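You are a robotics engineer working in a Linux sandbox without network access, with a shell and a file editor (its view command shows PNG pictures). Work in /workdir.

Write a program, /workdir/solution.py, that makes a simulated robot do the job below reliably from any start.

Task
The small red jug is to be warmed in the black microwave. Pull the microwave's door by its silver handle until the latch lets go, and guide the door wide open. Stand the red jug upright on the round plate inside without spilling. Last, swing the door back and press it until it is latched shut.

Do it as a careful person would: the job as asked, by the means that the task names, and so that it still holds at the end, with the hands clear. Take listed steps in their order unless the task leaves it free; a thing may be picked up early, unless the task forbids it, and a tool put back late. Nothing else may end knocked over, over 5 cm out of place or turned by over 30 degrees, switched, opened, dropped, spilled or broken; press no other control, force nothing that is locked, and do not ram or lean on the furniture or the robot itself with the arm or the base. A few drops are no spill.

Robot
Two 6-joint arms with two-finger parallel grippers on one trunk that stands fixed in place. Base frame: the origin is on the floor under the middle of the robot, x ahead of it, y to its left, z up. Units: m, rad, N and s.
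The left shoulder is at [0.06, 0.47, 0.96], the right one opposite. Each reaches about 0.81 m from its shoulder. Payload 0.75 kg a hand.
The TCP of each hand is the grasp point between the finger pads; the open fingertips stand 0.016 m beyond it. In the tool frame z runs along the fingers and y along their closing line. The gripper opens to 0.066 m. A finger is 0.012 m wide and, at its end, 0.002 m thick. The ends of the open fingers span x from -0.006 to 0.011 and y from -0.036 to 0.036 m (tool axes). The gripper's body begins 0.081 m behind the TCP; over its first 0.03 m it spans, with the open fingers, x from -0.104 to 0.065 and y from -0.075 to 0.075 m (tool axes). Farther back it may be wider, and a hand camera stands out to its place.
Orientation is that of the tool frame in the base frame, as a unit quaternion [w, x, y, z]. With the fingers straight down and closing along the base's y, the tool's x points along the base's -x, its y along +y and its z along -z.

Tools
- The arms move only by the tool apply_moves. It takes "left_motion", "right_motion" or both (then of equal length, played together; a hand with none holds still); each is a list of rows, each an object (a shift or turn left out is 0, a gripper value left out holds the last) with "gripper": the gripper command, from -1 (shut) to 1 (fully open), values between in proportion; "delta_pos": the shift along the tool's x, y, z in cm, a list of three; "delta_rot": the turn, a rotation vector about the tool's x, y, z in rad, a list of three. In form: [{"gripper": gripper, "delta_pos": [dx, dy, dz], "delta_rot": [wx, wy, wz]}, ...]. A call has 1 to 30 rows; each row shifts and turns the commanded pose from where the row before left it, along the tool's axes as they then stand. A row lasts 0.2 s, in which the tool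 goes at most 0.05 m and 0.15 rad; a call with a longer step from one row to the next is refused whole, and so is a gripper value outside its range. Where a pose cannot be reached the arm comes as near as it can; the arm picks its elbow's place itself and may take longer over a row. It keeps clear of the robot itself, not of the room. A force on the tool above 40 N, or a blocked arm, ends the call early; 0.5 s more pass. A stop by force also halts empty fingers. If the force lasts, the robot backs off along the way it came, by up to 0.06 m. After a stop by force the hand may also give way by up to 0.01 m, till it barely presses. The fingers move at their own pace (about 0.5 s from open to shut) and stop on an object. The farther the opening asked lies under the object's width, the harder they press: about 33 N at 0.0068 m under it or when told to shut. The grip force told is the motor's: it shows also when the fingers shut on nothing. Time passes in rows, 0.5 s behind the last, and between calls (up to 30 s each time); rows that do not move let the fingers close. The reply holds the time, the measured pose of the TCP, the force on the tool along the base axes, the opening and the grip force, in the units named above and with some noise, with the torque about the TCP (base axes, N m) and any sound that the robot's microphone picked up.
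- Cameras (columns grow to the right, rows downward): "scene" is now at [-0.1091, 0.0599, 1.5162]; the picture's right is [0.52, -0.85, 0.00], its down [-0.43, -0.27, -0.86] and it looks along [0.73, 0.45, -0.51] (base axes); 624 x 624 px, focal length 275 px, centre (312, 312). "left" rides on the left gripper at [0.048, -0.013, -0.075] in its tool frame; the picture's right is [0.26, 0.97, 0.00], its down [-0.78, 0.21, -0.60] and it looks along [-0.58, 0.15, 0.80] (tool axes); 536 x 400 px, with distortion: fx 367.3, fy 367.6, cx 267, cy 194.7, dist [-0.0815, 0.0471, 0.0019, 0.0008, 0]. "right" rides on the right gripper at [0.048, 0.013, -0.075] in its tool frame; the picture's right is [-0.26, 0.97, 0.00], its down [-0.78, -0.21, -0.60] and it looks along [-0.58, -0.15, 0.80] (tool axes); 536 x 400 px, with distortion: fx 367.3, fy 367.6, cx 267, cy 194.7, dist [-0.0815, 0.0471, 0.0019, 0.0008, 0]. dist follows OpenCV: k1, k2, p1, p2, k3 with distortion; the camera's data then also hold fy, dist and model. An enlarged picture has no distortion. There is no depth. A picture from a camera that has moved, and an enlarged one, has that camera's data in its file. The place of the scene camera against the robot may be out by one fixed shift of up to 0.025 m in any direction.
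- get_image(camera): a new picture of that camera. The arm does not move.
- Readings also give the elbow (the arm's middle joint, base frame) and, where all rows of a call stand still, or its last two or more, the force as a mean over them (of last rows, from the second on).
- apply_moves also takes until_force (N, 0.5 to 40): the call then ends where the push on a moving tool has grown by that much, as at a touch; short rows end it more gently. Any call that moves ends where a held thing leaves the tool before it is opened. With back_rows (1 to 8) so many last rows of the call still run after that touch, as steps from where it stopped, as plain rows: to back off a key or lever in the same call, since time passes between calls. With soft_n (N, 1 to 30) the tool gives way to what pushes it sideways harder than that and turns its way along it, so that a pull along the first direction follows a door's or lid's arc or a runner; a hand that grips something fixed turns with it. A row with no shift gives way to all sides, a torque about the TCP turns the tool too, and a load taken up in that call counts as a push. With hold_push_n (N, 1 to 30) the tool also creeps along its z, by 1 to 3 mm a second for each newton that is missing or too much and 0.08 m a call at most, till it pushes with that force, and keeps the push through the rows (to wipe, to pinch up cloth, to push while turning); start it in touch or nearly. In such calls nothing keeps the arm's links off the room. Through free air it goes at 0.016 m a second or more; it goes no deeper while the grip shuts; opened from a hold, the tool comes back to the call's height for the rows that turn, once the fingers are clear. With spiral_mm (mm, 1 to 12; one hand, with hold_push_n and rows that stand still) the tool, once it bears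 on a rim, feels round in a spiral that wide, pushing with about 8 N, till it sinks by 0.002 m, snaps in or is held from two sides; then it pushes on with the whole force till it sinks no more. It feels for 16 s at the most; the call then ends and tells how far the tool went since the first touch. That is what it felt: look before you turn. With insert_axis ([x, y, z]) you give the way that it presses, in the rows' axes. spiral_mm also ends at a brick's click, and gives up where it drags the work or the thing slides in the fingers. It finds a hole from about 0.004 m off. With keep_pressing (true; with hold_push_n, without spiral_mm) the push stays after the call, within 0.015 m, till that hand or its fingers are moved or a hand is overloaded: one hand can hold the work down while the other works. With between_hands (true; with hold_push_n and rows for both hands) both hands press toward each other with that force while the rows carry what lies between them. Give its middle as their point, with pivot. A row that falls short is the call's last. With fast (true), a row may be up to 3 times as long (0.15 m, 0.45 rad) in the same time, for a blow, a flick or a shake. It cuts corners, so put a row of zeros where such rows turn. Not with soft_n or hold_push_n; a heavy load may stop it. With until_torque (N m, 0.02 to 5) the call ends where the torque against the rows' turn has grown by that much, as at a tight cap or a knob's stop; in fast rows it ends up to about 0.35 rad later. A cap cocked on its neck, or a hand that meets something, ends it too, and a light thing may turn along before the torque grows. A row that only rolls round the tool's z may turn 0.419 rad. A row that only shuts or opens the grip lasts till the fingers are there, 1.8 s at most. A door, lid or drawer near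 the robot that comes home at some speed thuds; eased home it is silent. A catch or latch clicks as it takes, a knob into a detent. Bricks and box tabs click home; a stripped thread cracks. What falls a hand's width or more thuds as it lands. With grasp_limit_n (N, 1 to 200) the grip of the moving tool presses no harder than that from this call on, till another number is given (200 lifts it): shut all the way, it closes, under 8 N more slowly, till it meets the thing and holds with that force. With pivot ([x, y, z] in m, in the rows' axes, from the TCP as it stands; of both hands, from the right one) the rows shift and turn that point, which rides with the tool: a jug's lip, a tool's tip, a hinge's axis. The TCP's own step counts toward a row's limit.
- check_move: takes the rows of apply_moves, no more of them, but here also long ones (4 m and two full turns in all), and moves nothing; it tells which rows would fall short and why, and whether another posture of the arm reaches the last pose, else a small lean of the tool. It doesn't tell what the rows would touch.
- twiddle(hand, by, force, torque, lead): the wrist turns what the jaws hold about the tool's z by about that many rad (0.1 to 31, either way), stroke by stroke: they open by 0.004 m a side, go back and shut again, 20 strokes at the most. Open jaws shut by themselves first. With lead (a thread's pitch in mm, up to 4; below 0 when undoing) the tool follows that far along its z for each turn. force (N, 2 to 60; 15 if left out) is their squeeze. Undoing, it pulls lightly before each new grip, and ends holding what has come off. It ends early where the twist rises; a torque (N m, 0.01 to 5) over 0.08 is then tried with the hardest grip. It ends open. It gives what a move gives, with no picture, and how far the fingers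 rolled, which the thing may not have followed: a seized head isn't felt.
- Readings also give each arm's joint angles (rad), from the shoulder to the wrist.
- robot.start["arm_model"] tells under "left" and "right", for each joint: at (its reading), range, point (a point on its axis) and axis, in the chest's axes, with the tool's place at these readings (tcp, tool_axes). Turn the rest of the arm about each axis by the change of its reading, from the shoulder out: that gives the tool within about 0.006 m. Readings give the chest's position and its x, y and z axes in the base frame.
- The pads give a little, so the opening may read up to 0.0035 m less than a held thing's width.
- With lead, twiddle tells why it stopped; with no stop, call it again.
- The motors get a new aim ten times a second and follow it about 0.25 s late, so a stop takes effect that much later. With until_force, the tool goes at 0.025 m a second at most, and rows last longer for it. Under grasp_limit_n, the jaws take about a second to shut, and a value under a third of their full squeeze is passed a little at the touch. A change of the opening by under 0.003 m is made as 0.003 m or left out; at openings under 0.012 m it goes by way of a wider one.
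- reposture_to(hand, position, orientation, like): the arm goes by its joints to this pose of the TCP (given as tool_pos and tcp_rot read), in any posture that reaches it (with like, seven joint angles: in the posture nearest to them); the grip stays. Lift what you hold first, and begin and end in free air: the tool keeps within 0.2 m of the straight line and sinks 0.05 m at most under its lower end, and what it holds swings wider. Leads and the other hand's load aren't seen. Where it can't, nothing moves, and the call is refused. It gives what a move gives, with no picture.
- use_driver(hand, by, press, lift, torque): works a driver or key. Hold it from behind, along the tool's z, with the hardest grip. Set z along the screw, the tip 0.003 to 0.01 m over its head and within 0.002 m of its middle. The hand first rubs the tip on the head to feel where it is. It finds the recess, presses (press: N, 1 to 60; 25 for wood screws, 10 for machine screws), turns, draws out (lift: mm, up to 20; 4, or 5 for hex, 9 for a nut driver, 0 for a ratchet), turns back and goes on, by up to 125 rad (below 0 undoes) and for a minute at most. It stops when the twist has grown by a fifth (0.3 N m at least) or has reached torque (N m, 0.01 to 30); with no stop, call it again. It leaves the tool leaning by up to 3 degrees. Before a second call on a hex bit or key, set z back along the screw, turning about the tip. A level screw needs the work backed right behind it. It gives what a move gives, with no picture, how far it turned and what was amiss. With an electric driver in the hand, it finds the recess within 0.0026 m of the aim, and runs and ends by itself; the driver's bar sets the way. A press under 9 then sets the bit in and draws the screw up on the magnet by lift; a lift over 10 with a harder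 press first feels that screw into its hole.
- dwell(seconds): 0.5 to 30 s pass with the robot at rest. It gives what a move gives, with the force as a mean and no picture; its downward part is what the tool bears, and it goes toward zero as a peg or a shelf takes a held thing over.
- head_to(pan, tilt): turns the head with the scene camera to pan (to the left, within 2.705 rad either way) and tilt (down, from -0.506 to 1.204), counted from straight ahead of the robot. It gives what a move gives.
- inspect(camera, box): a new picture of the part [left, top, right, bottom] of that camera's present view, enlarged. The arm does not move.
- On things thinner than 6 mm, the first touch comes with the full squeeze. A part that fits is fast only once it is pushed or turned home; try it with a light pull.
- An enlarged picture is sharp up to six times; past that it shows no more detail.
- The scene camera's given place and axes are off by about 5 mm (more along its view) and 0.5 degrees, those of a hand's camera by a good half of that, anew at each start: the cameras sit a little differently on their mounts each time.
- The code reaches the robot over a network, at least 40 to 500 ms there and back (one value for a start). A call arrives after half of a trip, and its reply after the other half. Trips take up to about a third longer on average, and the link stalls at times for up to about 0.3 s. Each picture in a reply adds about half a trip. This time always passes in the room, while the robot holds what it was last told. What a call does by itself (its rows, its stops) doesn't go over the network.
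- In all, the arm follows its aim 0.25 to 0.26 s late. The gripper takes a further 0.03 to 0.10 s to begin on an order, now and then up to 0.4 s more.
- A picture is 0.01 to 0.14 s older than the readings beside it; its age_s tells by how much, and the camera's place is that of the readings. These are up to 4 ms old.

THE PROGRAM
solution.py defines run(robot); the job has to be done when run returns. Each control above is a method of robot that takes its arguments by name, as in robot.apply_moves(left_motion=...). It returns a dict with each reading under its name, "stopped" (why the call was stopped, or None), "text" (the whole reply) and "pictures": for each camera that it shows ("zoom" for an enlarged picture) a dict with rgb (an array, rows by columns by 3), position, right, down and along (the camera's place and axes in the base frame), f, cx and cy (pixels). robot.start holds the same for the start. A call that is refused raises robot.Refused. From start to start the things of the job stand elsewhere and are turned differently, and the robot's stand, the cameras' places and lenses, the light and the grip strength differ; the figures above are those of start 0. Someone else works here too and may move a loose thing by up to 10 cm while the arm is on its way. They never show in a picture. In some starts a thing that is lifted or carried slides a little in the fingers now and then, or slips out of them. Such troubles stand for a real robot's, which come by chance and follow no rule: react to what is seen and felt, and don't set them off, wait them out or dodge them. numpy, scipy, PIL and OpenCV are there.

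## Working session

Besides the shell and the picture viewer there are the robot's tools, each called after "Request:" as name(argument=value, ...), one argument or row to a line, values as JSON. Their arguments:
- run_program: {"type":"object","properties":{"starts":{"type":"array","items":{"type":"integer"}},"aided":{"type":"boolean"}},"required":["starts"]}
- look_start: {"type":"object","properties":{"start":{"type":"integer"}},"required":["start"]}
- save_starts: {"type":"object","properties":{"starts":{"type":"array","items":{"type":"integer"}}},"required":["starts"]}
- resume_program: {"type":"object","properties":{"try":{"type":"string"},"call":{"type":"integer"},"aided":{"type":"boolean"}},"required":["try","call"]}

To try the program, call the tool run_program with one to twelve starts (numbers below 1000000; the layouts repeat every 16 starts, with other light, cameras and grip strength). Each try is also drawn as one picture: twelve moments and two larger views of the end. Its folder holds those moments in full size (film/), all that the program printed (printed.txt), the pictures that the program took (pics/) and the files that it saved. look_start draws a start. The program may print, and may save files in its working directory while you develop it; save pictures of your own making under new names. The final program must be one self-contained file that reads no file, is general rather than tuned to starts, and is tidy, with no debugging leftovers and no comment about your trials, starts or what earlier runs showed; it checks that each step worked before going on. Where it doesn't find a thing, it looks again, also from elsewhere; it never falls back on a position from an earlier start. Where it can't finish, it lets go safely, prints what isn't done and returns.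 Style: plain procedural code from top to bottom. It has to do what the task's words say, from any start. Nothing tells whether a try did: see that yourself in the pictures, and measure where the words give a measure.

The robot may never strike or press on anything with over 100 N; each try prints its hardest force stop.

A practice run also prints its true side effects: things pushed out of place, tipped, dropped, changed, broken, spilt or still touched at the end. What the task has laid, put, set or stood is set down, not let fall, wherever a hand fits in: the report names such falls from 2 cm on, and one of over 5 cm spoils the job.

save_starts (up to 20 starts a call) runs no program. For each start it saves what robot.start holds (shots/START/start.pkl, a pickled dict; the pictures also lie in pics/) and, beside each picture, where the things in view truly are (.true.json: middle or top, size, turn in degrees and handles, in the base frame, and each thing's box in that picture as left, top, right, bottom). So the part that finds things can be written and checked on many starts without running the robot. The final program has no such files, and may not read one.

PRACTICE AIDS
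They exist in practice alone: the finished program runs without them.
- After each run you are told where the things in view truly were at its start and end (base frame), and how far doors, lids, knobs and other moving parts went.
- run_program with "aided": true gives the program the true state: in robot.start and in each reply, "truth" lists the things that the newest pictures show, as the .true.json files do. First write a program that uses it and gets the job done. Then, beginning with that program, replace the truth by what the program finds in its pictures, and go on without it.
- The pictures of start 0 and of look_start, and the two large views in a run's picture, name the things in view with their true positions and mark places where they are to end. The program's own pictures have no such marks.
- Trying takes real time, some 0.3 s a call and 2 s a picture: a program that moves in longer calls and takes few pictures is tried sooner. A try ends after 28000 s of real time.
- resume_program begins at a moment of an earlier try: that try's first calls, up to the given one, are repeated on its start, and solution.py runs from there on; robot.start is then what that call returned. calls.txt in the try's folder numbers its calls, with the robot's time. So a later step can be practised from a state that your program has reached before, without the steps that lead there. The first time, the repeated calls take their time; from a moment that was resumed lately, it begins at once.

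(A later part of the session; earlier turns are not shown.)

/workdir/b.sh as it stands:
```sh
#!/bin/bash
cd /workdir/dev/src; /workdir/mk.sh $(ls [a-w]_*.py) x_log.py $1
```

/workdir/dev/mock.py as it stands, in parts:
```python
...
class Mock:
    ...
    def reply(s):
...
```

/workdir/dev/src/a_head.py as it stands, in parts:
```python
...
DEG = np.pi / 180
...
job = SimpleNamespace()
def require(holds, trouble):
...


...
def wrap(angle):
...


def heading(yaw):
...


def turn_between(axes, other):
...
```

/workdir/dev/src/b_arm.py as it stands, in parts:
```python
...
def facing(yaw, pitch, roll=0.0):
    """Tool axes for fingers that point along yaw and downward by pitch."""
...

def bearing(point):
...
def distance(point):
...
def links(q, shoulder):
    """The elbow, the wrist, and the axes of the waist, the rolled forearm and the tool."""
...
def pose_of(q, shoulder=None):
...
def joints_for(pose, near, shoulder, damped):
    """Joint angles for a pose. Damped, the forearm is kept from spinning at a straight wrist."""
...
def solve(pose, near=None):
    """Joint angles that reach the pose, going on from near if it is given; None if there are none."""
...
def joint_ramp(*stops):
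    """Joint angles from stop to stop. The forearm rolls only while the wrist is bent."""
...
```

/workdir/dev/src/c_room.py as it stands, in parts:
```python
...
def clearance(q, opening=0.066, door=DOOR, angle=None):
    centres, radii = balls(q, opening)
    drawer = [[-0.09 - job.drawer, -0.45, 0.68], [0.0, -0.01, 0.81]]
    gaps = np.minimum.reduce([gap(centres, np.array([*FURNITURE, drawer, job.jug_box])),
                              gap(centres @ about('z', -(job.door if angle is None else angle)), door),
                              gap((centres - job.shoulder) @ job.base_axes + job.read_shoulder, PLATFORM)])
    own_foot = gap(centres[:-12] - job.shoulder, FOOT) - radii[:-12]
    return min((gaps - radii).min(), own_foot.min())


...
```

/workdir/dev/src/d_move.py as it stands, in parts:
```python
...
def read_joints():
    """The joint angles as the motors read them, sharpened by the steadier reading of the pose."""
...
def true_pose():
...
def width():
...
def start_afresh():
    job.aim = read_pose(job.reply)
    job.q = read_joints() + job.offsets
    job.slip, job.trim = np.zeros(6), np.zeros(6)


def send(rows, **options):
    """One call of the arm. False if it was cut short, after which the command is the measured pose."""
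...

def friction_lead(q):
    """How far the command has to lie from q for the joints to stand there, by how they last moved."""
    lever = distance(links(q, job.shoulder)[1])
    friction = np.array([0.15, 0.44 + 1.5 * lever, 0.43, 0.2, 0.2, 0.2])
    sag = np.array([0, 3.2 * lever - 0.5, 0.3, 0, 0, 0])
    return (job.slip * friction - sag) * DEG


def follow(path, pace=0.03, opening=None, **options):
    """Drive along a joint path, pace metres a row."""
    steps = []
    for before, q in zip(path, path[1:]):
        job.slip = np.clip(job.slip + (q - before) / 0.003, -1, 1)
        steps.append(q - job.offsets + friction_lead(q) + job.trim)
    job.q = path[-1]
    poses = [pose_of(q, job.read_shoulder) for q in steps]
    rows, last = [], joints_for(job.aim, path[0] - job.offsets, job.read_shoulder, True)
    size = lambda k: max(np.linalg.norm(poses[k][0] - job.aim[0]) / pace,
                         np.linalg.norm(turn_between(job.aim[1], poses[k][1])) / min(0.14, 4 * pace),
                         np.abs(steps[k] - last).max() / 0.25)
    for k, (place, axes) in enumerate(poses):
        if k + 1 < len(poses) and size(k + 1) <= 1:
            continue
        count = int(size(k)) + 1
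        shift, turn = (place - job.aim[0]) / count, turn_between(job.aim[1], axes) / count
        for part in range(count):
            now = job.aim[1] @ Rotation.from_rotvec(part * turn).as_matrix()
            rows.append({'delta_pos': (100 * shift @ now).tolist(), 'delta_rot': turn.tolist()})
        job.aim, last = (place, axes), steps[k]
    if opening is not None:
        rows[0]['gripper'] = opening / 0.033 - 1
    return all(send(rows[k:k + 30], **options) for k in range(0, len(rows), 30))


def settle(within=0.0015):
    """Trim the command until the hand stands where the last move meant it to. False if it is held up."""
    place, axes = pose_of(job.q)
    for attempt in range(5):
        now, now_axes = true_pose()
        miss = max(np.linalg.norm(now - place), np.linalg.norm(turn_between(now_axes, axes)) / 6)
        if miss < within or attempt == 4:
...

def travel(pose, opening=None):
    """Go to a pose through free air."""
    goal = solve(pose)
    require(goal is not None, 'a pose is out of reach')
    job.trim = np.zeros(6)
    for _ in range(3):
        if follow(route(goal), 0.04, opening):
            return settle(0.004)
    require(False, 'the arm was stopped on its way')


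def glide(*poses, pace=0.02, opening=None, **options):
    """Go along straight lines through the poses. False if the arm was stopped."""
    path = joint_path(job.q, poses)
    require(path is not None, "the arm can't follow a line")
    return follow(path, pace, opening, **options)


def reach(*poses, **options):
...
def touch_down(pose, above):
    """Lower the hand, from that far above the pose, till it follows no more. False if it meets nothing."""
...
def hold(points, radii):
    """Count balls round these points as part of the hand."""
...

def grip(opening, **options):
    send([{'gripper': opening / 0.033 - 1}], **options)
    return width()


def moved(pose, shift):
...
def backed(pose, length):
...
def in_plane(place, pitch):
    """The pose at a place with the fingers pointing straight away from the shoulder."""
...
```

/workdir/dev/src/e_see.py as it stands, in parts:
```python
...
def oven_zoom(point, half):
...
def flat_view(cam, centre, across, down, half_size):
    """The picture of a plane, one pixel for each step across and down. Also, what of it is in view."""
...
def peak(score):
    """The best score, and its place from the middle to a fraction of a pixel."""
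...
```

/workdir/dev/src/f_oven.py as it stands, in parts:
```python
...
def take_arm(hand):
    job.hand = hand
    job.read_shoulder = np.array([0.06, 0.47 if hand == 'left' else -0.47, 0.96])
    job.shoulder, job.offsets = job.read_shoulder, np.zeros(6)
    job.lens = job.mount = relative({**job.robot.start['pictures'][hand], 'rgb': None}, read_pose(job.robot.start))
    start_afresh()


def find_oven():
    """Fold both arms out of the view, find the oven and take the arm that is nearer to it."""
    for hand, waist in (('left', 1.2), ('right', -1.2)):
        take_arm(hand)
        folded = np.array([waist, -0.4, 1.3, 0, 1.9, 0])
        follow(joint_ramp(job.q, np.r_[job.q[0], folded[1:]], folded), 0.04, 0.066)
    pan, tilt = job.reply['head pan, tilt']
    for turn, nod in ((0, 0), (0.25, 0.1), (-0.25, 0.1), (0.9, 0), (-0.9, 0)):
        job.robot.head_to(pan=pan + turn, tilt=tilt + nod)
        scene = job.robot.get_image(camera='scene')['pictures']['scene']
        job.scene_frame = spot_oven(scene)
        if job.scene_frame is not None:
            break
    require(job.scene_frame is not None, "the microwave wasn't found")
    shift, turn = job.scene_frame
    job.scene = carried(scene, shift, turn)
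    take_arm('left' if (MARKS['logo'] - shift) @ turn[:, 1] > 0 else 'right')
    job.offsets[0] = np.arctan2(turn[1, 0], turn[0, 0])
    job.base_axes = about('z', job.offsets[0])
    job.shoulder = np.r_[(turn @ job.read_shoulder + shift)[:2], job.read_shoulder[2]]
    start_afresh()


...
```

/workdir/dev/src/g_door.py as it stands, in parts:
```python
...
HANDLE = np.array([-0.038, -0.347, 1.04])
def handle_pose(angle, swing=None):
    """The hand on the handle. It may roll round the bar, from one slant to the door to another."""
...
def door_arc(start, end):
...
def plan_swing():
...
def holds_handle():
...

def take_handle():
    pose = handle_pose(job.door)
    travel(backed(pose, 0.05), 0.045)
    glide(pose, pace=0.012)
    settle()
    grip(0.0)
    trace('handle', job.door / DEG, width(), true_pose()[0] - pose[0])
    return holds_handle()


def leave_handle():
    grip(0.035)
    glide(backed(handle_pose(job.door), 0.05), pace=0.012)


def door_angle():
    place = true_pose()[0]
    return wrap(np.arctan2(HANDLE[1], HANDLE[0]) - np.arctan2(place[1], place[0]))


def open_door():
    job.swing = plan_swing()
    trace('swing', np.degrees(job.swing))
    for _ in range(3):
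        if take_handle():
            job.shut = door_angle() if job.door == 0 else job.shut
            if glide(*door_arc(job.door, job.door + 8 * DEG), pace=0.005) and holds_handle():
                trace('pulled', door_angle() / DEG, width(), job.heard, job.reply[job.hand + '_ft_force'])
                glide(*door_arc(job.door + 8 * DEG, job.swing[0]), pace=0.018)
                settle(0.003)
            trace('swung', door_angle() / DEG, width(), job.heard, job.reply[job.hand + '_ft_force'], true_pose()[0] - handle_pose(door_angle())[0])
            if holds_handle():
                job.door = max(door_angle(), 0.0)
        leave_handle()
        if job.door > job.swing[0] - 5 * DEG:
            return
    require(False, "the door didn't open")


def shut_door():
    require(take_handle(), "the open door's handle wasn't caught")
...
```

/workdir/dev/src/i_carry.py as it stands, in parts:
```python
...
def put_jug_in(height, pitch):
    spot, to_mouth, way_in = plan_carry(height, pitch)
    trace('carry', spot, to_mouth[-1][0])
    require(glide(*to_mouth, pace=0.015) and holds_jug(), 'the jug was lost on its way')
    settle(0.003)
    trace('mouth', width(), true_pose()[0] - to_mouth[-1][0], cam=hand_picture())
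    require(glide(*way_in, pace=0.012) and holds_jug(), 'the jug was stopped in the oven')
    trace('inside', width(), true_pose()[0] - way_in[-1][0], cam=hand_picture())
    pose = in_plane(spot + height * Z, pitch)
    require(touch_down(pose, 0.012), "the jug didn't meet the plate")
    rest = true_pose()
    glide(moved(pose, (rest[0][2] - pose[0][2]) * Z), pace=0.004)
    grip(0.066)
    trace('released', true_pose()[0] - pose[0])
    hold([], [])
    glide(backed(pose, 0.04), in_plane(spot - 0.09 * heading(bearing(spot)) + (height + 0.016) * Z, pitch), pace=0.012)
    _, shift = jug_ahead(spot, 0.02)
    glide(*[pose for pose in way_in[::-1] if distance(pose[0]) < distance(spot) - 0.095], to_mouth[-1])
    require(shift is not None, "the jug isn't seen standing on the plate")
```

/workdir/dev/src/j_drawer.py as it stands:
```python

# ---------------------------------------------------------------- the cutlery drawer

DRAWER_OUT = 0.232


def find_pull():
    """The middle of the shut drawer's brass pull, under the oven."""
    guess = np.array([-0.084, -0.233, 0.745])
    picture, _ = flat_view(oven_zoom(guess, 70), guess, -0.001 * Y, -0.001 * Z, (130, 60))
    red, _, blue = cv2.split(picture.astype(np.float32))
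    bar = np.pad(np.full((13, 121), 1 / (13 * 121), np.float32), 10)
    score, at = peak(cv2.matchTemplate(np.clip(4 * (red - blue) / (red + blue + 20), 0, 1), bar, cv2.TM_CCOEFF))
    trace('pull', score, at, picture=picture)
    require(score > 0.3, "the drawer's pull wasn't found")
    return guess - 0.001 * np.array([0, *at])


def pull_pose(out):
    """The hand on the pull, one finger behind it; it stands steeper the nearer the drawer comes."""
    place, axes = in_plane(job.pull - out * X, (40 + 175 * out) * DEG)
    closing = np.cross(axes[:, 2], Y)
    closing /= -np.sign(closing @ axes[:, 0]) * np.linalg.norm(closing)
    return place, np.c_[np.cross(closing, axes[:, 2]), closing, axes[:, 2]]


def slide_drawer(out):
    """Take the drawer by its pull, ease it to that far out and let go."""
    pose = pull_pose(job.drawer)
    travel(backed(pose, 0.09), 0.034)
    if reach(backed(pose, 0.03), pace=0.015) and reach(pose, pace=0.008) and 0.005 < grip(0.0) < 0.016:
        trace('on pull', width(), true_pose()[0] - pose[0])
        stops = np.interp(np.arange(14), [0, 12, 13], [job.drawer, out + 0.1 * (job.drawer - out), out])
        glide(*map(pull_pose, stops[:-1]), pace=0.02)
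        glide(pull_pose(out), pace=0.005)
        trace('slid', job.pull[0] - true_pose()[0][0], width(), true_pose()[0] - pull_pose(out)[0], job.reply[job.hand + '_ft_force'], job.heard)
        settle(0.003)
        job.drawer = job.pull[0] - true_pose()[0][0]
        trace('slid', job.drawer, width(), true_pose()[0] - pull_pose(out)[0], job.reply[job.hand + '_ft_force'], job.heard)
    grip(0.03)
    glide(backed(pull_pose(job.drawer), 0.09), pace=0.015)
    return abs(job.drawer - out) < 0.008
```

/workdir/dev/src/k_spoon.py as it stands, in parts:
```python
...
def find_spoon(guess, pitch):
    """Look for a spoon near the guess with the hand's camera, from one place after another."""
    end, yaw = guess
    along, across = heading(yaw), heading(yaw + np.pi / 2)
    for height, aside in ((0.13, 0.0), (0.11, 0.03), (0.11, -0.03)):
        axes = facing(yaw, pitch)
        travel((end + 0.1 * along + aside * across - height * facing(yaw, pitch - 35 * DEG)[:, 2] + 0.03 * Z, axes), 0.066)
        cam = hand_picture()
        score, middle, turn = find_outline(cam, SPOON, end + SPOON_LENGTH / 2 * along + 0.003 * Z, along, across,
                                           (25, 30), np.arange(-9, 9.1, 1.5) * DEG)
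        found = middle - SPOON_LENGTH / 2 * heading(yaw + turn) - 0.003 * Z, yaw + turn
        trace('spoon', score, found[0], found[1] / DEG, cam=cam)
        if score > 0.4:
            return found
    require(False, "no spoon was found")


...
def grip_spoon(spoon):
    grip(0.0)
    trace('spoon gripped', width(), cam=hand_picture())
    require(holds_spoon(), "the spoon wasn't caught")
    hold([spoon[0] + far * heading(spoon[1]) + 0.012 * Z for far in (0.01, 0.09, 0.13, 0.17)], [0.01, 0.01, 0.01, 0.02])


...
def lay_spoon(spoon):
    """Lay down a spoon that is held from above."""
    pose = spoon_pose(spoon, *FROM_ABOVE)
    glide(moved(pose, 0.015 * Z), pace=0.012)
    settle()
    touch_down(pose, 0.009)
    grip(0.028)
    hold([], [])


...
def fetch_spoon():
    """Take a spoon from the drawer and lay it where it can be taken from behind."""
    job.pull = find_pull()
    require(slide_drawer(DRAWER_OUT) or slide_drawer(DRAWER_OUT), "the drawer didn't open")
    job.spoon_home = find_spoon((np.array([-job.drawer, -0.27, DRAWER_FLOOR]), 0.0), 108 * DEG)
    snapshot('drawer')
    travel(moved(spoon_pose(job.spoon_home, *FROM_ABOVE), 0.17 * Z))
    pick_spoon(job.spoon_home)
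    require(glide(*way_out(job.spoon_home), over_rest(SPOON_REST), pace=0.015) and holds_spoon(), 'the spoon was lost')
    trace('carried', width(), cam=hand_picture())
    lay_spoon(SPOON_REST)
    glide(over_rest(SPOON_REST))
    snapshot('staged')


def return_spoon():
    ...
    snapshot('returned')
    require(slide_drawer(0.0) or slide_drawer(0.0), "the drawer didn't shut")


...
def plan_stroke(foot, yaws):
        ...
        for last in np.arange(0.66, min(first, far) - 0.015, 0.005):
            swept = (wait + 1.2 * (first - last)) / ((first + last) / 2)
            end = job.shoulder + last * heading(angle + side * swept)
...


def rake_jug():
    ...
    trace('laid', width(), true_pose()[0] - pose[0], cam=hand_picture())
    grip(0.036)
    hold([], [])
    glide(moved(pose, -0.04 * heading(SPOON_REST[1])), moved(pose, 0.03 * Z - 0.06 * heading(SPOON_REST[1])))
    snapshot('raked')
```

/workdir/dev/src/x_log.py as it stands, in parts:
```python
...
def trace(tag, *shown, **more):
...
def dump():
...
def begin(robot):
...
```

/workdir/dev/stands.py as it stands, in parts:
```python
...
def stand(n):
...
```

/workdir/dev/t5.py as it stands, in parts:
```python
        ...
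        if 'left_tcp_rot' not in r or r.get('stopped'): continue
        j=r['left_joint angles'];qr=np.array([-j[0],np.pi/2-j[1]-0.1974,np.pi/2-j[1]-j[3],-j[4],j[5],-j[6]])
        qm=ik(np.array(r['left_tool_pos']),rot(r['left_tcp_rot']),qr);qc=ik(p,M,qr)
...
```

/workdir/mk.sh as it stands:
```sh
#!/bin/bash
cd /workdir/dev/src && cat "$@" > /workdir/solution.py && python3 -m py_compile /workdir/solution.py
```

View /workdir/m.png

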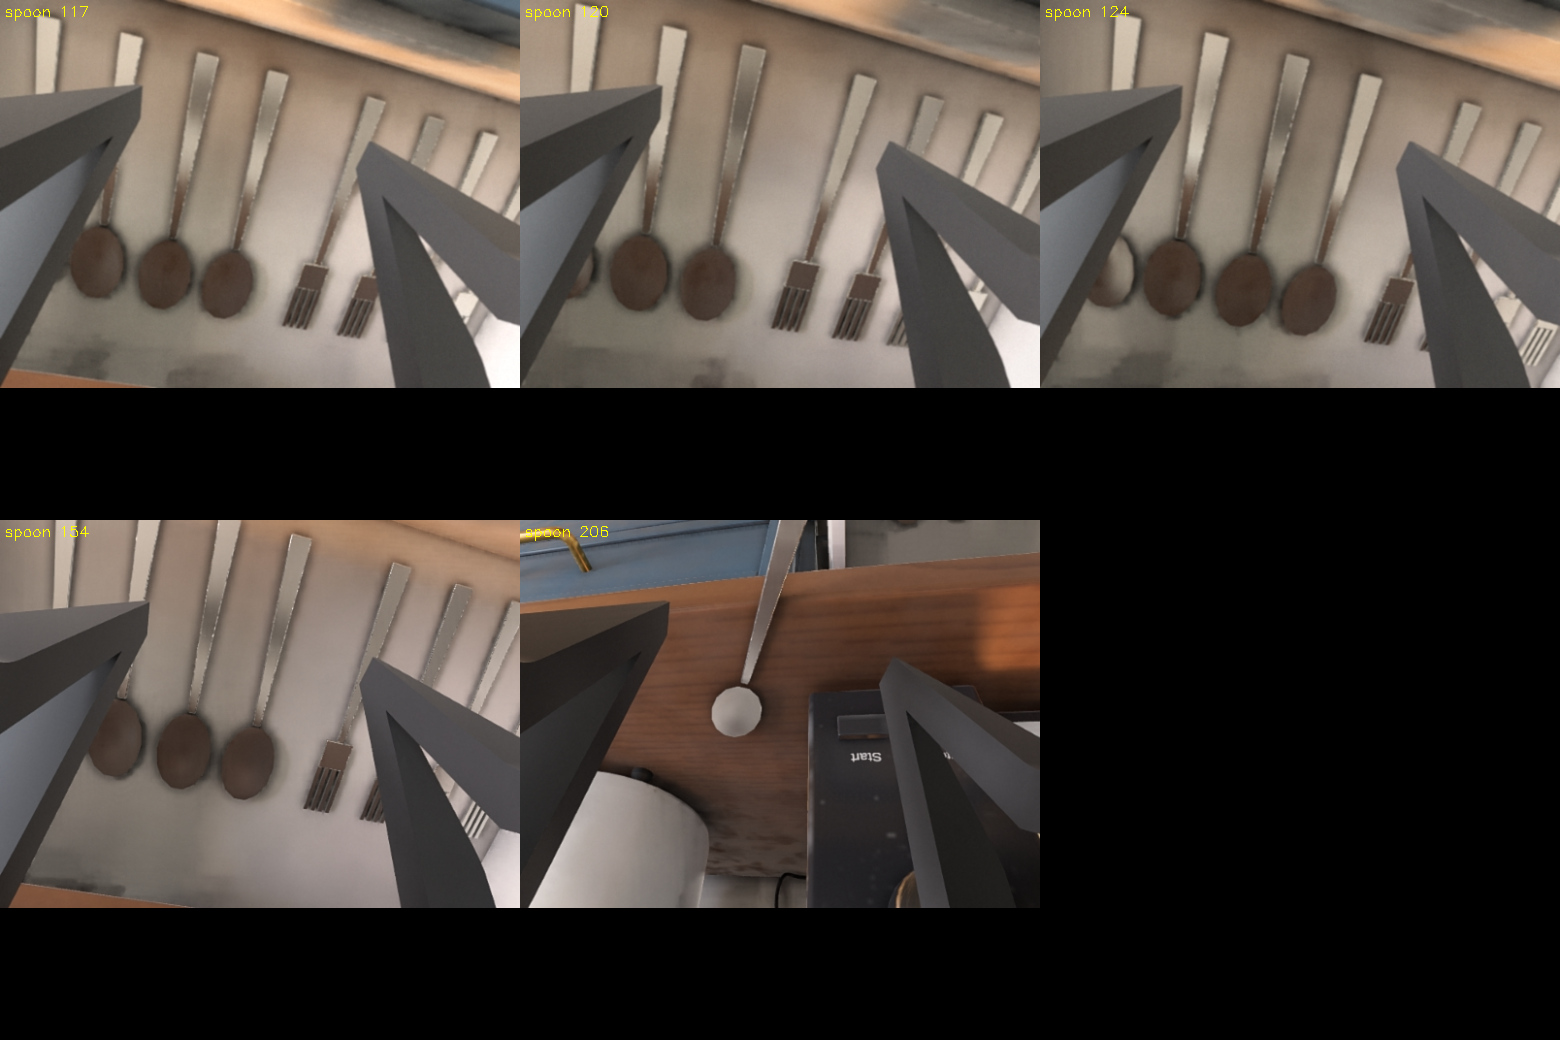

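```bash
cd /workdir/dev/src; cat > r5.py <<'E'
def run(robot):
    begin(robot)
    take_arm('left')
    def quat(axes):
        x, y, z, w = Rotation.from_matrix(axes).as_quat()
        return [w, x, y, z]
    def put(pose):
        q = solve(pose)
        job.reply = robot.reposture_to(hand='left', position=pose[0].tolist(), orientation=quat(pose[1]), like=np.insert(q * [-1, 1, 1, -1, 1, -1], 2, 0).tolist())
        start_afresh(); job.aim = pose
        trace('put', np.degrees(read_joints() - q), job.reply['text'][:0])
    b = -0.9
    try:
        for eps in (0, 0.003, 0.01, 0.03):
            pose = job.shoulder + 0.5 * heading(b) + 0.2 * Z, facing(b + eps, 21 * DEG)
            put(pose)
            for step in (0.005, 0.015, 0.04):
                out = []
                for phase in (0, 0.2, 0.4, 0.6, 0.8):
                    n = min(29, int(0.15 / step))
                    first = 0.1 - step * (n // 2 + phase)
                    rows = [{'delta_pos': (100 * -d * Z @ pose[1]).tolist()} for d in [first] + [step] * n]
                    r = robot.check_move(left_motion=rows)
                    out.append(r['text'][:150].replace('\n', ' '))
                trace('check', eps, step, len(set(out)), set(out))
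            for pace in (0.005, 0.015):
                job.q = solve(pose)
                for k in range(8):
                    rows = [{'delta_pos': (100 * -pace * Z @ pose[1]).tolist()}] * int(round(0.03 / pace))
                    ok = send(rows)
                    trace('real', eps, pace, k, ok, read_joints()[3:], job.reply['left_joint angles'][4:])
                    if not ok or k == 5: break
                put(pose)
    finally:
        dump()
E
/workdir/b.sh r5.py; cd ..; python - <<'E'
from stands import *
stand('A');job.offsets=np.zeros(6)
for z in (.2,.15,.12,.1,.08,.05): print(z,solve(in_plane(job.shoulder+.5*heading(0)+z*Z,21*DEG))[4])
E
```

```text
0.2 0.25344984393261466
0.15 0.08550551361970955
0.12 -0.016837443522014082
0.1 -0.08582990547935791
0.08 -0.15538963627921412
0.05 -0.26052475706729206
```

Request:
run_program(
  starts=[16],
  aided=true,
)

```text
start 16: the program ran to its end; ended at 122 s after 114 calls; force stops 0; side effects: none; picture: runs/023_start16/film.png
truly, at the start (base frame, m): microwave door middle [0.646, 0.436, 1.011], turned to 0.0 degrees (shut 0.0, open 100.0); starter culture jug middle [0.81, 0.18, 1.183], turned 38.0 degrees
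truly, at the end (base frame, m): microwave door middle [0.646, 0.436, 1.011], turned to 0.0 degrees (shut 0.0, open 100.0); starter culture jug middle [0.81, 0.18, 1.183], turned 38.0 degrees; rice cooker heat dial middle [0.711, -0.12, 0.912], turned to 210.0 degrees (shut 210.0, open 0.0)
truly, parts that move: microwave door turns from 0 (shut) to 100 (open) degrees: 0 at the start, 0 to 0 on the way, 0 at the end; microwave time dial turns from 0 (shut) to 330 (open) degrees: -0 at the start, -0 to -0 on the way, -0 at the end; microwave start button slides from 0 (shut) to 2 (open) mm: -0 at the start, -0 to -0 on the way, -0 at the end; microwave stop button slides from 0 (shut) to 2 (open) mm: -0 at the start, -0 to -0 on the way, -0 at the end; rice cooker heat dial turns from 210 (shut) to 0 (open) degrees: 210 at the start, 210 to 210 on the way, 210 at the end
```

```bash
cd /workdir/runs; cut -c1-420 023_start16/trace.txt
```

```text
4 put [ 0.0498  1.893  -0.0107  0.9061  0.5203 -0.8857] 
4 check 0 0.005 1 {'every row is in reach'}
4 check 0 0.015 1 {'every row is in reach'}
4 check 0 0.04 1 {'every row is in reach'}
12 real 0 0.005 0 True [ 0.0305  0.1616 -0.0303] [-0.038, 0.161, 0.037]
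14 real 0 0.005 1 True [ 0.0972  0.0601 -0.0986] [-0.096, 0.063, 0.096]
16 real 0 0.005 2 True [ 0.0048 -0.0415 -0.0047] [-0.003, -0.044, 0.002]
18 real 0 0.005 3 True [-0.0158 -0.148   0.0173] [0.024, -0.148, -0.024]
20 real 0 0.005 4 True [-0.004  -0.2557  0.004 ] [0.014, -0.253, -0.014]
22 real 0 0.005 5 True [-0.0141 -0.3636  0.0117] [0.012, -0.361, -0.012]
24 put [-0.257   1.7819  0.9826  1.808  -0.1738 -1.6835] 
25 real 0 0.015 0 True [ 0.0249  0.1611 -0.0191] [-0.026, 0.162, 0.019]
27 real 0 0.015 1 True [ 0.0832  0.0614 -0.0836] [-0.079, 0.061, 0.077]
28 real 0 0.015 2 True [ 0.0225 -0.0407 -0.0215] [-0.023, -0.038, 0.021]
29 real 0 0.015 3 True [-0.0322 -0.1418  0.0311] [0.04, -0.141, -0.038]
31 real 0 0.015 4 True [-0.0024 -0.2494  0.0045] [0.01, -0.25, -0.012]
32 real 0 0.015 5 True [-0.0003 -0.3541 -0.0006] [0.009, -0.354, -0.007]
34 put [-0.3061  1.8919  0.7666  1.9752 -0.0663 -1.8641] 
35 put [-0.211   1.8728  0.6003  0.6191  0.0726 -0.5112] 
35 check 0.003 0.005 1 {'every row is in reach'}
35 check 0.003 0.015 1 {'every row is in reach'}
35 check 0.003 0.04 1 {'every row is in reach'}
43 real 0.003 0.005 0 True [ 0.0341  0.1627 -0.033 ] [-0.035, 0.164, 0.033]
45 real 0.003 0.005 1 True [ 0.0808  0.0622 -0.0787] [-0.082, 0.061, 0.08]
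47 real 0.003 0.005 2 True [-0.0182 -0.0435  0.02  ] [0.019, -0.044, -0.023]
49 real 0.003 0.005 3 True [-0.0222 -0.1444  0.0201] [0.03, -0.145, -0.03]
51 real 0.003 0.005 4 True [-0.0298 -0.2544  0.0264] [0.019, -0.253, -0.019]
53 real 0.003 0.005 5 True [-0.0113 -0.3553  0.0099] [0.012, -0.356, -0.01]
55 put [-0.0655  1.7818  1.0108 -0.117  -0.2241  0.3443] 
56 real 0.003 0.015 0 True [ 0.021   0.1619 -0.019 ] [-0.021, 0.164, 0.017]
58 real 0.003 0.015 1 True [ 0.0853  0.0612 -0.0848] [-0.087, 0.063, 0.087]
59 real 0.003 0.015 2 True [ 0.0299 -0.0379 -0.0275] [-0.03, -0.037, 0.028]
60 real 0.003 0.015 3 True [-0.0498 -0.1435  0.0481] [0.051, -0.141, -0.051]
61 real 0.003 0.015 4 True [-0.018  -0.2482  0.0173] [0.019, -0.246, -0.019]
63 real 0.003 0.015 5 True [-0.0147 -0.3536  0.0115] [0.012, -0.354, -0.01]
64 put [-0.0927  1.8806  0.923  -0.0152 -0.2347  0.2348] 
66 put [ 0.1547  1.8671  0.6468 -1.2802  0.1025  1.1512] 
66 check 0.01 0.005 5 {"left hand would fall short: row 11, 14 (row 11: the arm can't take that pose from this posture; short by 0.003 m and 0.0 rad; another posture of the a", "left hand would fall short: row 11 (row 11: the arm can't take that pose from this posture; short by 0.003 m and 0.0 rad; another posture of the arm r", 'every row is in reach', "left hand would fall short: row 11, 14, 15 (row 11: the arm can
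66 check 0.01 0.015 5 {"left hand would fall short: row 5, 6, 7, 8, 9, 10, 11 (row 5: the arm can't take that pose from this posture; short by 0.011 m and 0.0 rad; another po", "left hand would fall short: row 5, 6 (row 5: the arm can't take that pose from this posture; short by 0.006 m and 0.0 rad; another posture of the arm ", "left hand would fall short: row 5, 6, 7, 8, 9 (row 5: the arm can't take that pose from 
66 check 0.01 0.04 5 {"left hand would fall short: row 2, 3, 4 (row 2: the arm can't take that pose from this posture; short by 0.028 m and 0.0 rad; another posture of the a", "left hand would fall short: row 3 (row 3: the arm can't take that pose from this posture; short by 0.031 m and 0.0 rad; another posture of the arm rea", 'every row is in reach', "left hand would fall short: row 3 (row 3: the arm can't take tha
73 real 0.01 0.005 0 True [ 0.108   0.161  -0.1169] [-0.101, 0.162, 0.11]
75 real 0.01 0.005 1 True [ 0.1687  0.063  -0.1778] [-0.171, 0.063, 0.178]
77 cut None ["left hand out of reach, approached as far as the arm can: row 4 (row 4: the arm can't take that pose from this posture; short by 0.005 m and 0.0 rad)"] 6 [-0.906  -0.1476  1.8315  0.0593  0.2539 -0.0632] [-0.8968 -0.0879  2.0262  0.2369  0.0114 -0.2462]
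77 real 0.01 0.005 2 False [ 0.2369  0.0114 -0.2462] [-0.236, 0.012, 0.244]
79 put [ 0.0765  1.8278  0.8816  0.4075 -0.1305 -0.4768] 
80 real 0.01 0.015 0 True [ 0.0915  0.1559 -0.0973] [-0.103, 0.159, 0.108]
82 real 0.01 0.015 1 True [ 0.2006  0.0618 -0.2068] [-0.202, 0.063, 0.208]
83 cut None ["left hand out of reach, approached as far as the arm can: row 2 (row 2: the arm can't take that pose from this posture; short by 0.015 m and 0.0 rad)"] 2 [-0.906  -0.1476  1.8315  0.0593  0.2539 -0.0632] [-0.894  -0.0849  2.0223  0.1939  0.0085 -0.1987]
83 real 0.01 0.015 2 False [ 0.1939  0.0085 -0.1987] [-0.194, 0.01, 0.197]
85 put [ 0.0958  1.8907  0.6906  0.5039  0.1358 -0.2737] 
86 put [-0.013   1.8396  0.5393  0.7901  0.3363 -0.766 ] 
86 check 0.03 0.005 1 {'every row is in reach'}
86 check 0.03 0.015 1 {'every row is in reach'}
86 check 0.03 0.04 5 {"left hand would fall short: row 2, 3, 4 (row 2: the arm can't take that pose from this posture; short by 0.027 m and 0.0 rad; another posture of the a", "left hand would fall short: row 2, 3 (row 2: the arm can't take that pose from this posture; short by 0.006 m and 0.0 rad; another posture of the arm ", "left hand would fall short: row 3, 4 (row 3: the arm can't take that pose from this postu
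94 real 0.03 0.005 0 True [ 0.2728  0.1748 -0.2824] [-0.286, 0.176, 0.297]
96 real 0.03 0.005 1 True [ 0.6057  0.0724 -0.6199] [-0.604, 0.072, 0.616]
98 real 0.03 0.005 2 True [ 2.301   0.0569 -2.3308] [-2.295, 0.059, 2.325]
100 real 0.03 0.005 3 True [ 2.8991  0.1572 -2.9161] [-2.89, 0.157, 2.908]
103 real 0.03 0.005 4 True [ 2.987   0.259  -3.0071] [-2.974, 0.258, 2.995]
105 real 0.03 0.005 5 True [ 3.0341  0.3636 -3.0546] [-3.03, 0.365, 3.049]
109 put [ 0.0027  1.9055  0.8393 -0.1653  0.163   0.1704] 
110 real 0.03 0.015 0 True [ 0.3067  0.1687 -0.3225] [-0.304, 0.171, 0.319]
112 real 0.03 0.015 1 True [ 0.629   0.0748 -0.6503] [-0.625, 0.075, 0.644]
114 real 0.03 0.015 2 True [ 2.271   0.0664 -2.3071] [-2.269, 0.066, 2.304]
115 real 0.03 0.015 3 True [ 2.828   0.1568 -2.8539] [-2.826, 0.157, 2.85]
116 real 0.03 0.015 4 True [ 2.9662  0.2546 -2.9896] [-2.96, 0.253, 2.983]
118 real 0.03 0.015 5 True [ 3.0001  0.36   -3.0268] [-3.002, 0.358, 3.03]
122 put [-0.0882  1.9096  0.6071  0.81    0.4387 -0.6579] 
```

```bash
cd /workdir/dev/src
python - <<'E'
s=open('d_move.py').read()
s=s.replace("""    job.slip, job.trim = np.zeros(6), np.zeros(6)
""","""    job.slip = np.zeros(6)


def fix_command():
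    \"\"\"Rows go on from the commanded pose, which isn't told. Set it, so that it is known exactly.\"\"\"
    pose = {'position': job.reply[job.hand + '_tool_pos'], 'orientation': job.reply[job.hand + '_tcp_rot']}
    job.reply = job.robot.reposture_to(hand=job.hand, like=job.reply[job.hand + '_joint angles'], **pose)
""")
a=s.index('def friction_lead');b=s.index('def travel')
s=s[:a]+'''def friction_lead(q):
    """How far the command has to lie from q for the joints to stand there, by how they last moved."""
    lever = distance(links(q, job.shoulder)[1])
    friction = np.array([0.15, 0.44 + 1.5 * lever, 0.43, 0.2, 0.2, 0.2])
    sag = np.array([0, 3.2 * lever - 0.5, 0.3, 0, 0, 0])
    return (job.slip * friction - sag) * DEG + ((1 + job.slip) * job.trim[0] + (1 - job.slip) * job.trim[1]) / 2


def rows_along(path, pace):
    """The rows that take the command along a joint path, pace metres a row and finer at a straight wrist."""
    steps = []
    for before, q in zip(path, path[1:]):
        job.slip = np.clip(job.slip + (q - before) / 0.003, -1, 1)
        steps.append(q - job.offsets + friction_lead(q))
    poses = [pose_of(q, job.read_shoulder) for q in steps]
    rows, last = [], joints_for(job.aim, path[0] - job.offsets, job.read_shoulder, True)

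    def size(k):
        turning = 0.05 if last[4] * steps[k][4] < 0.01 else 0.25
        return max(np.linalg.norm(poses[k][0] - job.aim[0]) / pace, np.abs(steps[k] - last)[:3].max() / turning,
                   np.linalg.norm(turn_between(job.aim[1], poses[k][1])) / min(0.14, 4 * pace),
                   np.abs(steps[k] - last)[3:].max() / 0.25)

    for k, (place, axes) in enumerate(poses):
        if k + 1 < len(poses) and size(k + 1) <= 1:
            continue
        count = int(size(k)) + 1
        shift, turn = (place - job.aim[0]) / count, turn_between(job.aim[1], axes) / count
        for part in range(count):
            now = job.aim[1] @ Rotation.from_rotvec(part * turn).as_matrix()
            rows.append({'delta_pos': (100 * shift @ now).tolist(), 'delta_rot': turn.tolist()})
        job.aim, last = (place, axes), steps[k]
    return rows


def follow(path, pace=0.03, opening=None):
    """Drive along a joint path, taking it up again where the arm falls short. False if the arm was stopped."""
    for _ in range(3):
        rows, job.q = rows_along(path, pace), path[-1]
        if opening is not None:
            rows[0]['gripper'] = opening / 0.033 - 1
        if all(send(rows[k:k + 30]) for k in range(0, len(rows), 30)):
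            return True
        if job.reply['stopped']:
            break
        ahead = min(np.abs(np.array(path) - job.q)[:, [0, 1, 2, 4]].sum(1).argmin() + 6, len(path) - 1)
        path = joint_ramp(job.q, path[ahead]) + path[ahead + 1:]
    return False


def settle(within=0.0015):
    """Trim the command until the hand stands where the last move meant it to. False if it is held up."""
    place, axes = pose_of(job.q)
    for attempt in range(5):
        now, now_axes = true_pose()
        miss = max(np.linalg.norm(now - place), np.linalg.norm(turn_between(now_axes, axes)) / 6)
        if miss < within or attempt == 4:
            break
        error = job.q - read_joints() - job.offsets
        error += error[3] * max(1 - 2 * abs(job.q[4]), 0) * np.array([0, 0, 0, -1, 0, 1])
        shares = np.array([1 + job.slip, 1 - job.slip]) / 2
        job.trim = np.clip(job.trim + shares * np.clip(error, -0.012, 0.012), -0.025, 0.025)
        job.slip = np.where(np.abs(error) > 0.001, np.sign(error), job.slip)
        if not follow([job.q, job.q]):
            return False
    trace('settle', attempt, 1000 * miss, np.degrees(job.trim).round(2).tolist())
    return miss < 0.005


'''+s[b:]
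s=s.replace("""    job.trim = np.zeros(6)
    for _ in range(3):
""","""    for _ in range(2):
""")
s=s.replace("""def glide(*poses, pace=0.02, opening=None, **options):""","def glide(*poses, pace=0.02, opening=None):").replace("return follow(path, pace, opening, **options)","return follow(path, pace, opening)")
s=s.replace('''def grip(opening, **options):
    send([{'gripper': opening / 0.033 - 1}], **options)
    return width()
''','''def grip(opening):
    send([{'gripper': opening / 0.033 - 1}])
    return width()


def let_go(opening):
    """Stop pressing or pulling, and open the fingers. Gives the hand's pose."""
    job.q, job.slip = read_joints() + job.offsets, np.zeros(6)
    follow([job.q, job.q])
    grip(opening)
    hold([], [])
    return pose_of(job.q)
''')
s=s.replace('''def fix_command():
    """Rows go on from the commanded pose, which isn't told. Set it, so that it is known exactly."""
''','''def fix_command():
    """Rows go on from the commanded pose, which isn't told. Set it, so that it is known exactly."""
    start_afresh()
''')
open('d_move.py','w').write(s)

s=open('f_oven.py').read()
s=s.replace("job.shoulder, job.offsets = job.read_shoulder, np.zeros(6)","job.shoulder, job.offsets, job.trim = job.read_shoulder, np.zeros(6), np.zeros((2, 6))")
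s=s.replace("""job.read_shoulder[2]]
    start_afresh()""","""job.read_shoulder[2]]
    fix_command()""")
open('f_oven.py','w').write(s)

s=open('c_room.py').read()
s=s.replace("[0.0, -0.01, 0.81]]","[0.0, -0.01, 0.815]]")
open('c_room.py','w').write(s)

s=open('g_door.py').read()
a=s.index('def take_handle')
s=s[:a]+'''def take_handle():
    pose = handle_pose(job.door)
    travel(backed(pose, 0.05), 0.045)
    caught = settle(0.003) and reach(pose, pace=0.012) and grip(0.0) and holds_handle()
    trace('handle', job.door / DEG, width(), true_pose()[0] - pose[0])
    return caught


def leave_handle():
    if holds_handle():
        job.door = max(door_angle(), 0.0)
    glide(backed(let_go(0.035), 0.055), pace=0.012)


def door_angle():
    place = true_pose()[0]
    return wrap(np.arctan2(HANDLE[1], HANDLE[0]) - np.arctan2(place[1], place[0]))


def open_door():
    """Pull the handle till the latch lets go, more briskly where it is stiff, and guide the door open."""
    job.swing = plan_swing()
    trace('swing', np.degrees(job.swing))
    for pace in (0.005, 0.01, 0.015, 0.015):
        if take_handle():
            if job.door < 3 * DEG:
                glide(*door_arc(job.door, 10 * DEG), pace=pace)
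                trace('pulled', door_angle() / DEG, width(), job.heard, job.reply[job.hand + '_ft_force'])
            if holds_handle() and door_angle() > 3 * DEG:
                glide(*door_arc(max(door_angle(), 10 * DEG), job.swing[0]), pace=0.018)
            trace('swung', door_angle() / DEG, width(), job.heard, job.reply[job.hand + '_ft_force'], true_pose()[0] - handle_pose(door_angle())[0])
        leave_handle()
        if job.door > job.swing[0] - 5 * DEG:
            return
    require(False, "the door didn't open")


def shut_door():
    """Swing the door back and press it till its latch clicks, with a run-up where it is stiff."""
    for pace, depths in ((0.004, np.arange(0, 0.03, 0.004)), (0.01, [0.02]), (0.015, [0.03])):
        job.heard = ''
        if take_handle():
            glide(*door_arc(job.door, 7 * DEG), pace=0.018)
            for depth in depths:
                arc = door_arc(7 * DEG, 0) if depth == depths[0] else []
                free = glide(*arc, moved(handle_pose(0), depth * X), pace=pace)
                trace('press', depth, door_angle() / DEG, width(), job.heard, job.reply[job.hand + '_ft_force'])
                if 'click' in job.heard or not free:
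                    break
        leave_handle()
        if 'click' in job.heard and job.door < 2 * DEG:
            return
    require(False, "the door didn't latch")
'''
open('g_door.py','w').write(s)

s=open('i_carry.py').read()
s=s.replace('''    rest = true_pose()
    glide(moved(pose, (rest[0][2] - pose[0][2]) * Z), pace=0.004)
    grip(0.066)
    trace('released', true_pose()[0] - pose[0])
    hold([], [])
    glide(backed(pose, 0.04),''','''    rest = let_go(0.066)
    trace('released', true_pose()[0] - pose[0])
    glide(backed(rest, 0.04),''')
open('i_carry.py','w').write(s)

open('j_drawer.py','w').write('''

# ---------------------------------------------------------------- the cutlery drawer

SHUT_PULL, DRAWER_OUT = np.array([-0.084, -0.233, 0.744]), 0.235


def find_pull():
    """The middle of the brass pull of the drawer under the oven."""
    guess = SHUT_PULL - job.drawer * X
    bar = np.pad(np.full((15, 121), 1 / (15 * 121), np.float32), 10)
    for aside in (0.0, -0.8, 0.25):
        if aside:
            travel(in_plane(job.shoulder + 0.35 * heading(bearing(guess) + aside) + 0.35 * Z, 20 * DEG))
        picture, _ = flat_view(oven_zoom(guess, 70), guess, -0.001 * Y, -0.001 * X, (130, 90))
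        red, _, blue = cv2.split(picture.astype(np.float32))
        brass = np.clip(4 * (red - blue) / (red + blue + 20), 0, 1)
        score, at = peak(cv2.matchTemplate(brass, bar, cv2.TM_CCOEFF))
        trace('pull', score, at, picture=picture)
        if score > 0.3:
            return guess - 0.001 * np.array([at[1], at[0], 0])
    require(False, "the drawer's pull wasn't found")


def pull_pose(pull, out):
    """The hand on the pull, one finger behind it; it stands steeper the nearer the drawer comes."""
    place, axes = in_plane(np.r_[SHUT_PULL[0] - out, pull[1:]], (40 + 175 * out) * DEG)
    closing = np.cross(axes[:, 2], Y)
    closing /= -np.sign(closing @ axes[:, 0]) * np.linalg.norm(closing)
    return place, np.c_[np.cross(closing, axes[:, 2]), closing, axes[:, 2]]


def slide_drawer(out):
    """Take the drawer by its pull, ease it to that far out and let go."""
    for _ in range(3):
        pull = find_pull()
        job.drawer = SHUT_PULL[0] - pull[0]
        if abs(job.drawer - out) < (0.015 if out else 0.007):
            return
        pose = pull_pose(pull, job.drawer)
        travel(backed(pose, 0.14), 0.034)
        if reach(backed(pose, 0.03)) and reach(pose, pace=0.008) and 0.004 < grip(0.0) < 0.016:
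            trace('on pull', width(), true_pose()[0] - pose[0])
            glide(*[pull_pose(pull, stop) for stop in np.linspace(job.drawer, out, 13)[1:-1]])
            aim = out - (0 if out else 0.004)
            for _ in range(4):
                free = glide(pull_pose(pull, aim), pace=0.005)
                job.drawer = SHUT_PULL[0] - true_pose()[0][0]
                trace('slid', aim, job.drawer, width(), true_pose()[0] - pull_pose(pull, out)[0], job.reply[job.hand + '_ft_force'], job.heard)
                if not free or abs(out - job.drawer) < (0.005 if out else 0.0015):
                    break
                aim += np.clip(out - job.drawer, -0.01, 0.01)
        glide(backed(let_go(0.03), 0.14), pace=0.015)
    require(False, "the drawer didn't slide")
''')

s=open('k_spoon.py').read()
s=s.replace("""    job.pull = find_pull()
    require(slide_drawer(DRAWER_OUT) or slide_drawer(DRAWER_OUT), "the drawer didn't open")
""","    slide_drawer(DRAWER_OUT)\n")
s=s.replace("""    require(slide_drawer(0.0) or slide_drawer(0.0), "the drawer didn't shut")
""","    slide_drawer(0.0)\n")
s=s.replace("end + 0.1 * along + aside","end + 0.08 * along + aside")
s=s.replace("1.2 * (first - last)","1.75 * (first - last)")
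s=s.replace("""    touch_down(pose, 0.009)
    grip(0.028)
    hold([], [])
""","""    touch_down(pose, 0.009)
    let_go(0.028)
""")
s=s.replace("""    grip(0.036)
    hold([], [])
""","""    let_go(0.036)
""")
s=s.replace("for far in (0.01, 0.09, 0.13, 0.17)], [0.01, 0.01, 0.01, 0.02])","for far in (0.09, 0.13, 0.17)], [0.01, 0.01, 0.02])")
open('k_spoon.py','w').write(s)
E
/workdir/b.sh r4.py
```

```text
(no output)
```

Request:
run_program(
  starts=[16,17],
  aided=true,
)

```text
start 16: the program ran to its end; ended at 456 s after 229 calls; force stops 0; side effects: none; picture: runs/024_start16/film.png
truly, at the start (base frame, m): microwave door middle [0.646, 0.436, 1.011], turned to 0.0 degrees (shut 0.0, open 100.0); starter culture jug middle [0.81, 0.18, 1.183], turned 38.0 degrees
truly, at the end (base frame, m): microwave door middle [0.646, 0.436, 1.011], turned to -0.0 degrees (shut 0.0, open 100.0); microwave time dial middle [0.621, 0.192, 1.017], turned to -0.0 degrees (shut 0.0, open 330.0); microwave stop button middle [0.63, 0.214, 0.909], slid to -0.0 (shut 0.0, open 0.002); microwave start button middle [0.63, 0.17, 0.909], slid to -0.0 (shut 0.0, open 0.002); microwave turntable middle [0.826, 0.428, 0.908], turned to -0.0 degrees (shut 0.0, open 90.0); first sideboard drawer middle [0.745, 0.39, 0.721], slid to 0.0043 (shut 0.0, open 0.32); spoon middle [0.726, 0.372, 0.698], turned 1.0 degrees; rice cooker heat dial middle [0.711, -0.12, 0.912], turned to 210.0 degrees (shut 210.0, open 0.0)
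truly, parts that move: microwave door turns from 0 (shut) to 100 (open) degrees: 0 at the start, 0 to 91.8 on the way, -0 at the end; microwave time dial turns from 0 (shut) to 330 (open) degrees: -0 at the start, -0 to -0 on the way, -0 at the end; microwave stop button slides from 0 (shut) to 2 (open) mm: -0 at the start, -0 to -0 on the way, -0 at the end; microwave start button slides from 0 (shut) to 2 (open) mm: -0 at the start, -0 to -0 on the way, -0 at the end; microwave turntable turns from 0 (shut) to 90 (open) degrees: 0 at the start, 0 to 0 on the way, -0 at the end; rice cooker heat dial turns from 210 (shut) to 0 (open) degrees: 210 at the start, 210 to 210 on the way, 210 at the end; second sideboard drawer slides from 0 (shut) to 320 (open) mm: 0 at the start, 0 to 0 on the way, 0 at the end; first sideboard drawer slides from 0 (shut) to 320 (open) mm: 0 at the start, 0 to 235.7 on the way, 4.3 at the end

start 17: the program ran to its end; ended at 462 s after 223 calls; force stops 0; side effects: none; picture: runs/024_start17/film.png
truly, at the start (base frame, m): microwave door middle [0.646, 0.536, 1.011], turned to 0.0 degrees (shut 0.0, open 100.0); starter culture jug middle [0.854, 0.368, 1.183], turned -21.0 degrees; microwave time dial middle [0.621, 0.292, 1.017], turned to -0.0 degrees (shut 0.0, open 330.0); microwave stop button middle [0.63, 0.314, 0.909], slid to -0.0 (shut 0.0, open 0.002); microwave start button middle [0.63, 0.27, 0.909], slid to -0.0 (shut 0.0, open 0.002)
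truly, at the end (base frame, m): microwave door middle [0.646, 0.536, 1.011], turned to -0.0 degrees (shut 0.0, open 100.0); microwave time dial middle [0.621, 0.292, 1.017], turned to -0.0 degrees (shut 0.0, open 330.0); microwave stop button middle [0.63, 0.314, 0.909], slid to -0.0 (shut 0.0, open 0.002); microwave start button middle [0.63, 0.27, 0.909], slid to -0.0 (shut 0.0, open 0.002); microwave turntable middle [0.826, 0.528, 0.908], turned to 0.0 degrees (shut 0.0, open 90.0); first sideboard drawer middle [0.746, 0.49, 0.721], slid to 0.0025 (shut 0.0, open 0.32); spoon middle [0.726, 0.472, 0.698], turned 1.0 degrees; rice cooker heat dial middle [0.711, -0.02, 0.912], turned to 210.0 degrees (shut 210.0, open 0.0)
truly, parts that move: microwave door turns from 0 (shut) to 100 (open) degrees: 0 at the start, 0 to 91.9 on the way, -0 at the end; microwave time dial turns from 0 (shut) to 330 (open) degrees: -0 at the start, -0 to -0 on the way, -0 at the end; microwave stop button slides from 0 (shut) to 2 (open) mm: -0 at the start, -0 to -0 on the way, -0 at the end; microwave start button slides from 0 (shut) to 2 (open) mm: -0 at the start, -0 to -0 on the way, -0 at the end; rice cooker heat dial turns from 210 (shut) to 0 (open) degrees: 210 at the start, 210 to 210 on the way, 210 at the end; microwave turntable turns from 0 (shut) to 90 (open) degrees: 0 at the start, 0 to 0 on the way, 0 at the end; second sideboard drawer slides from 0 (shut) to 320 (open) mm: 0 at the start, 0 to 0 on the way, 0 at the end; first sideboard drawer slides from 0 (shut) to 320 (open) mm: 0 at the start, 0 to 233.2 on the way, 2.5 at the end
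```

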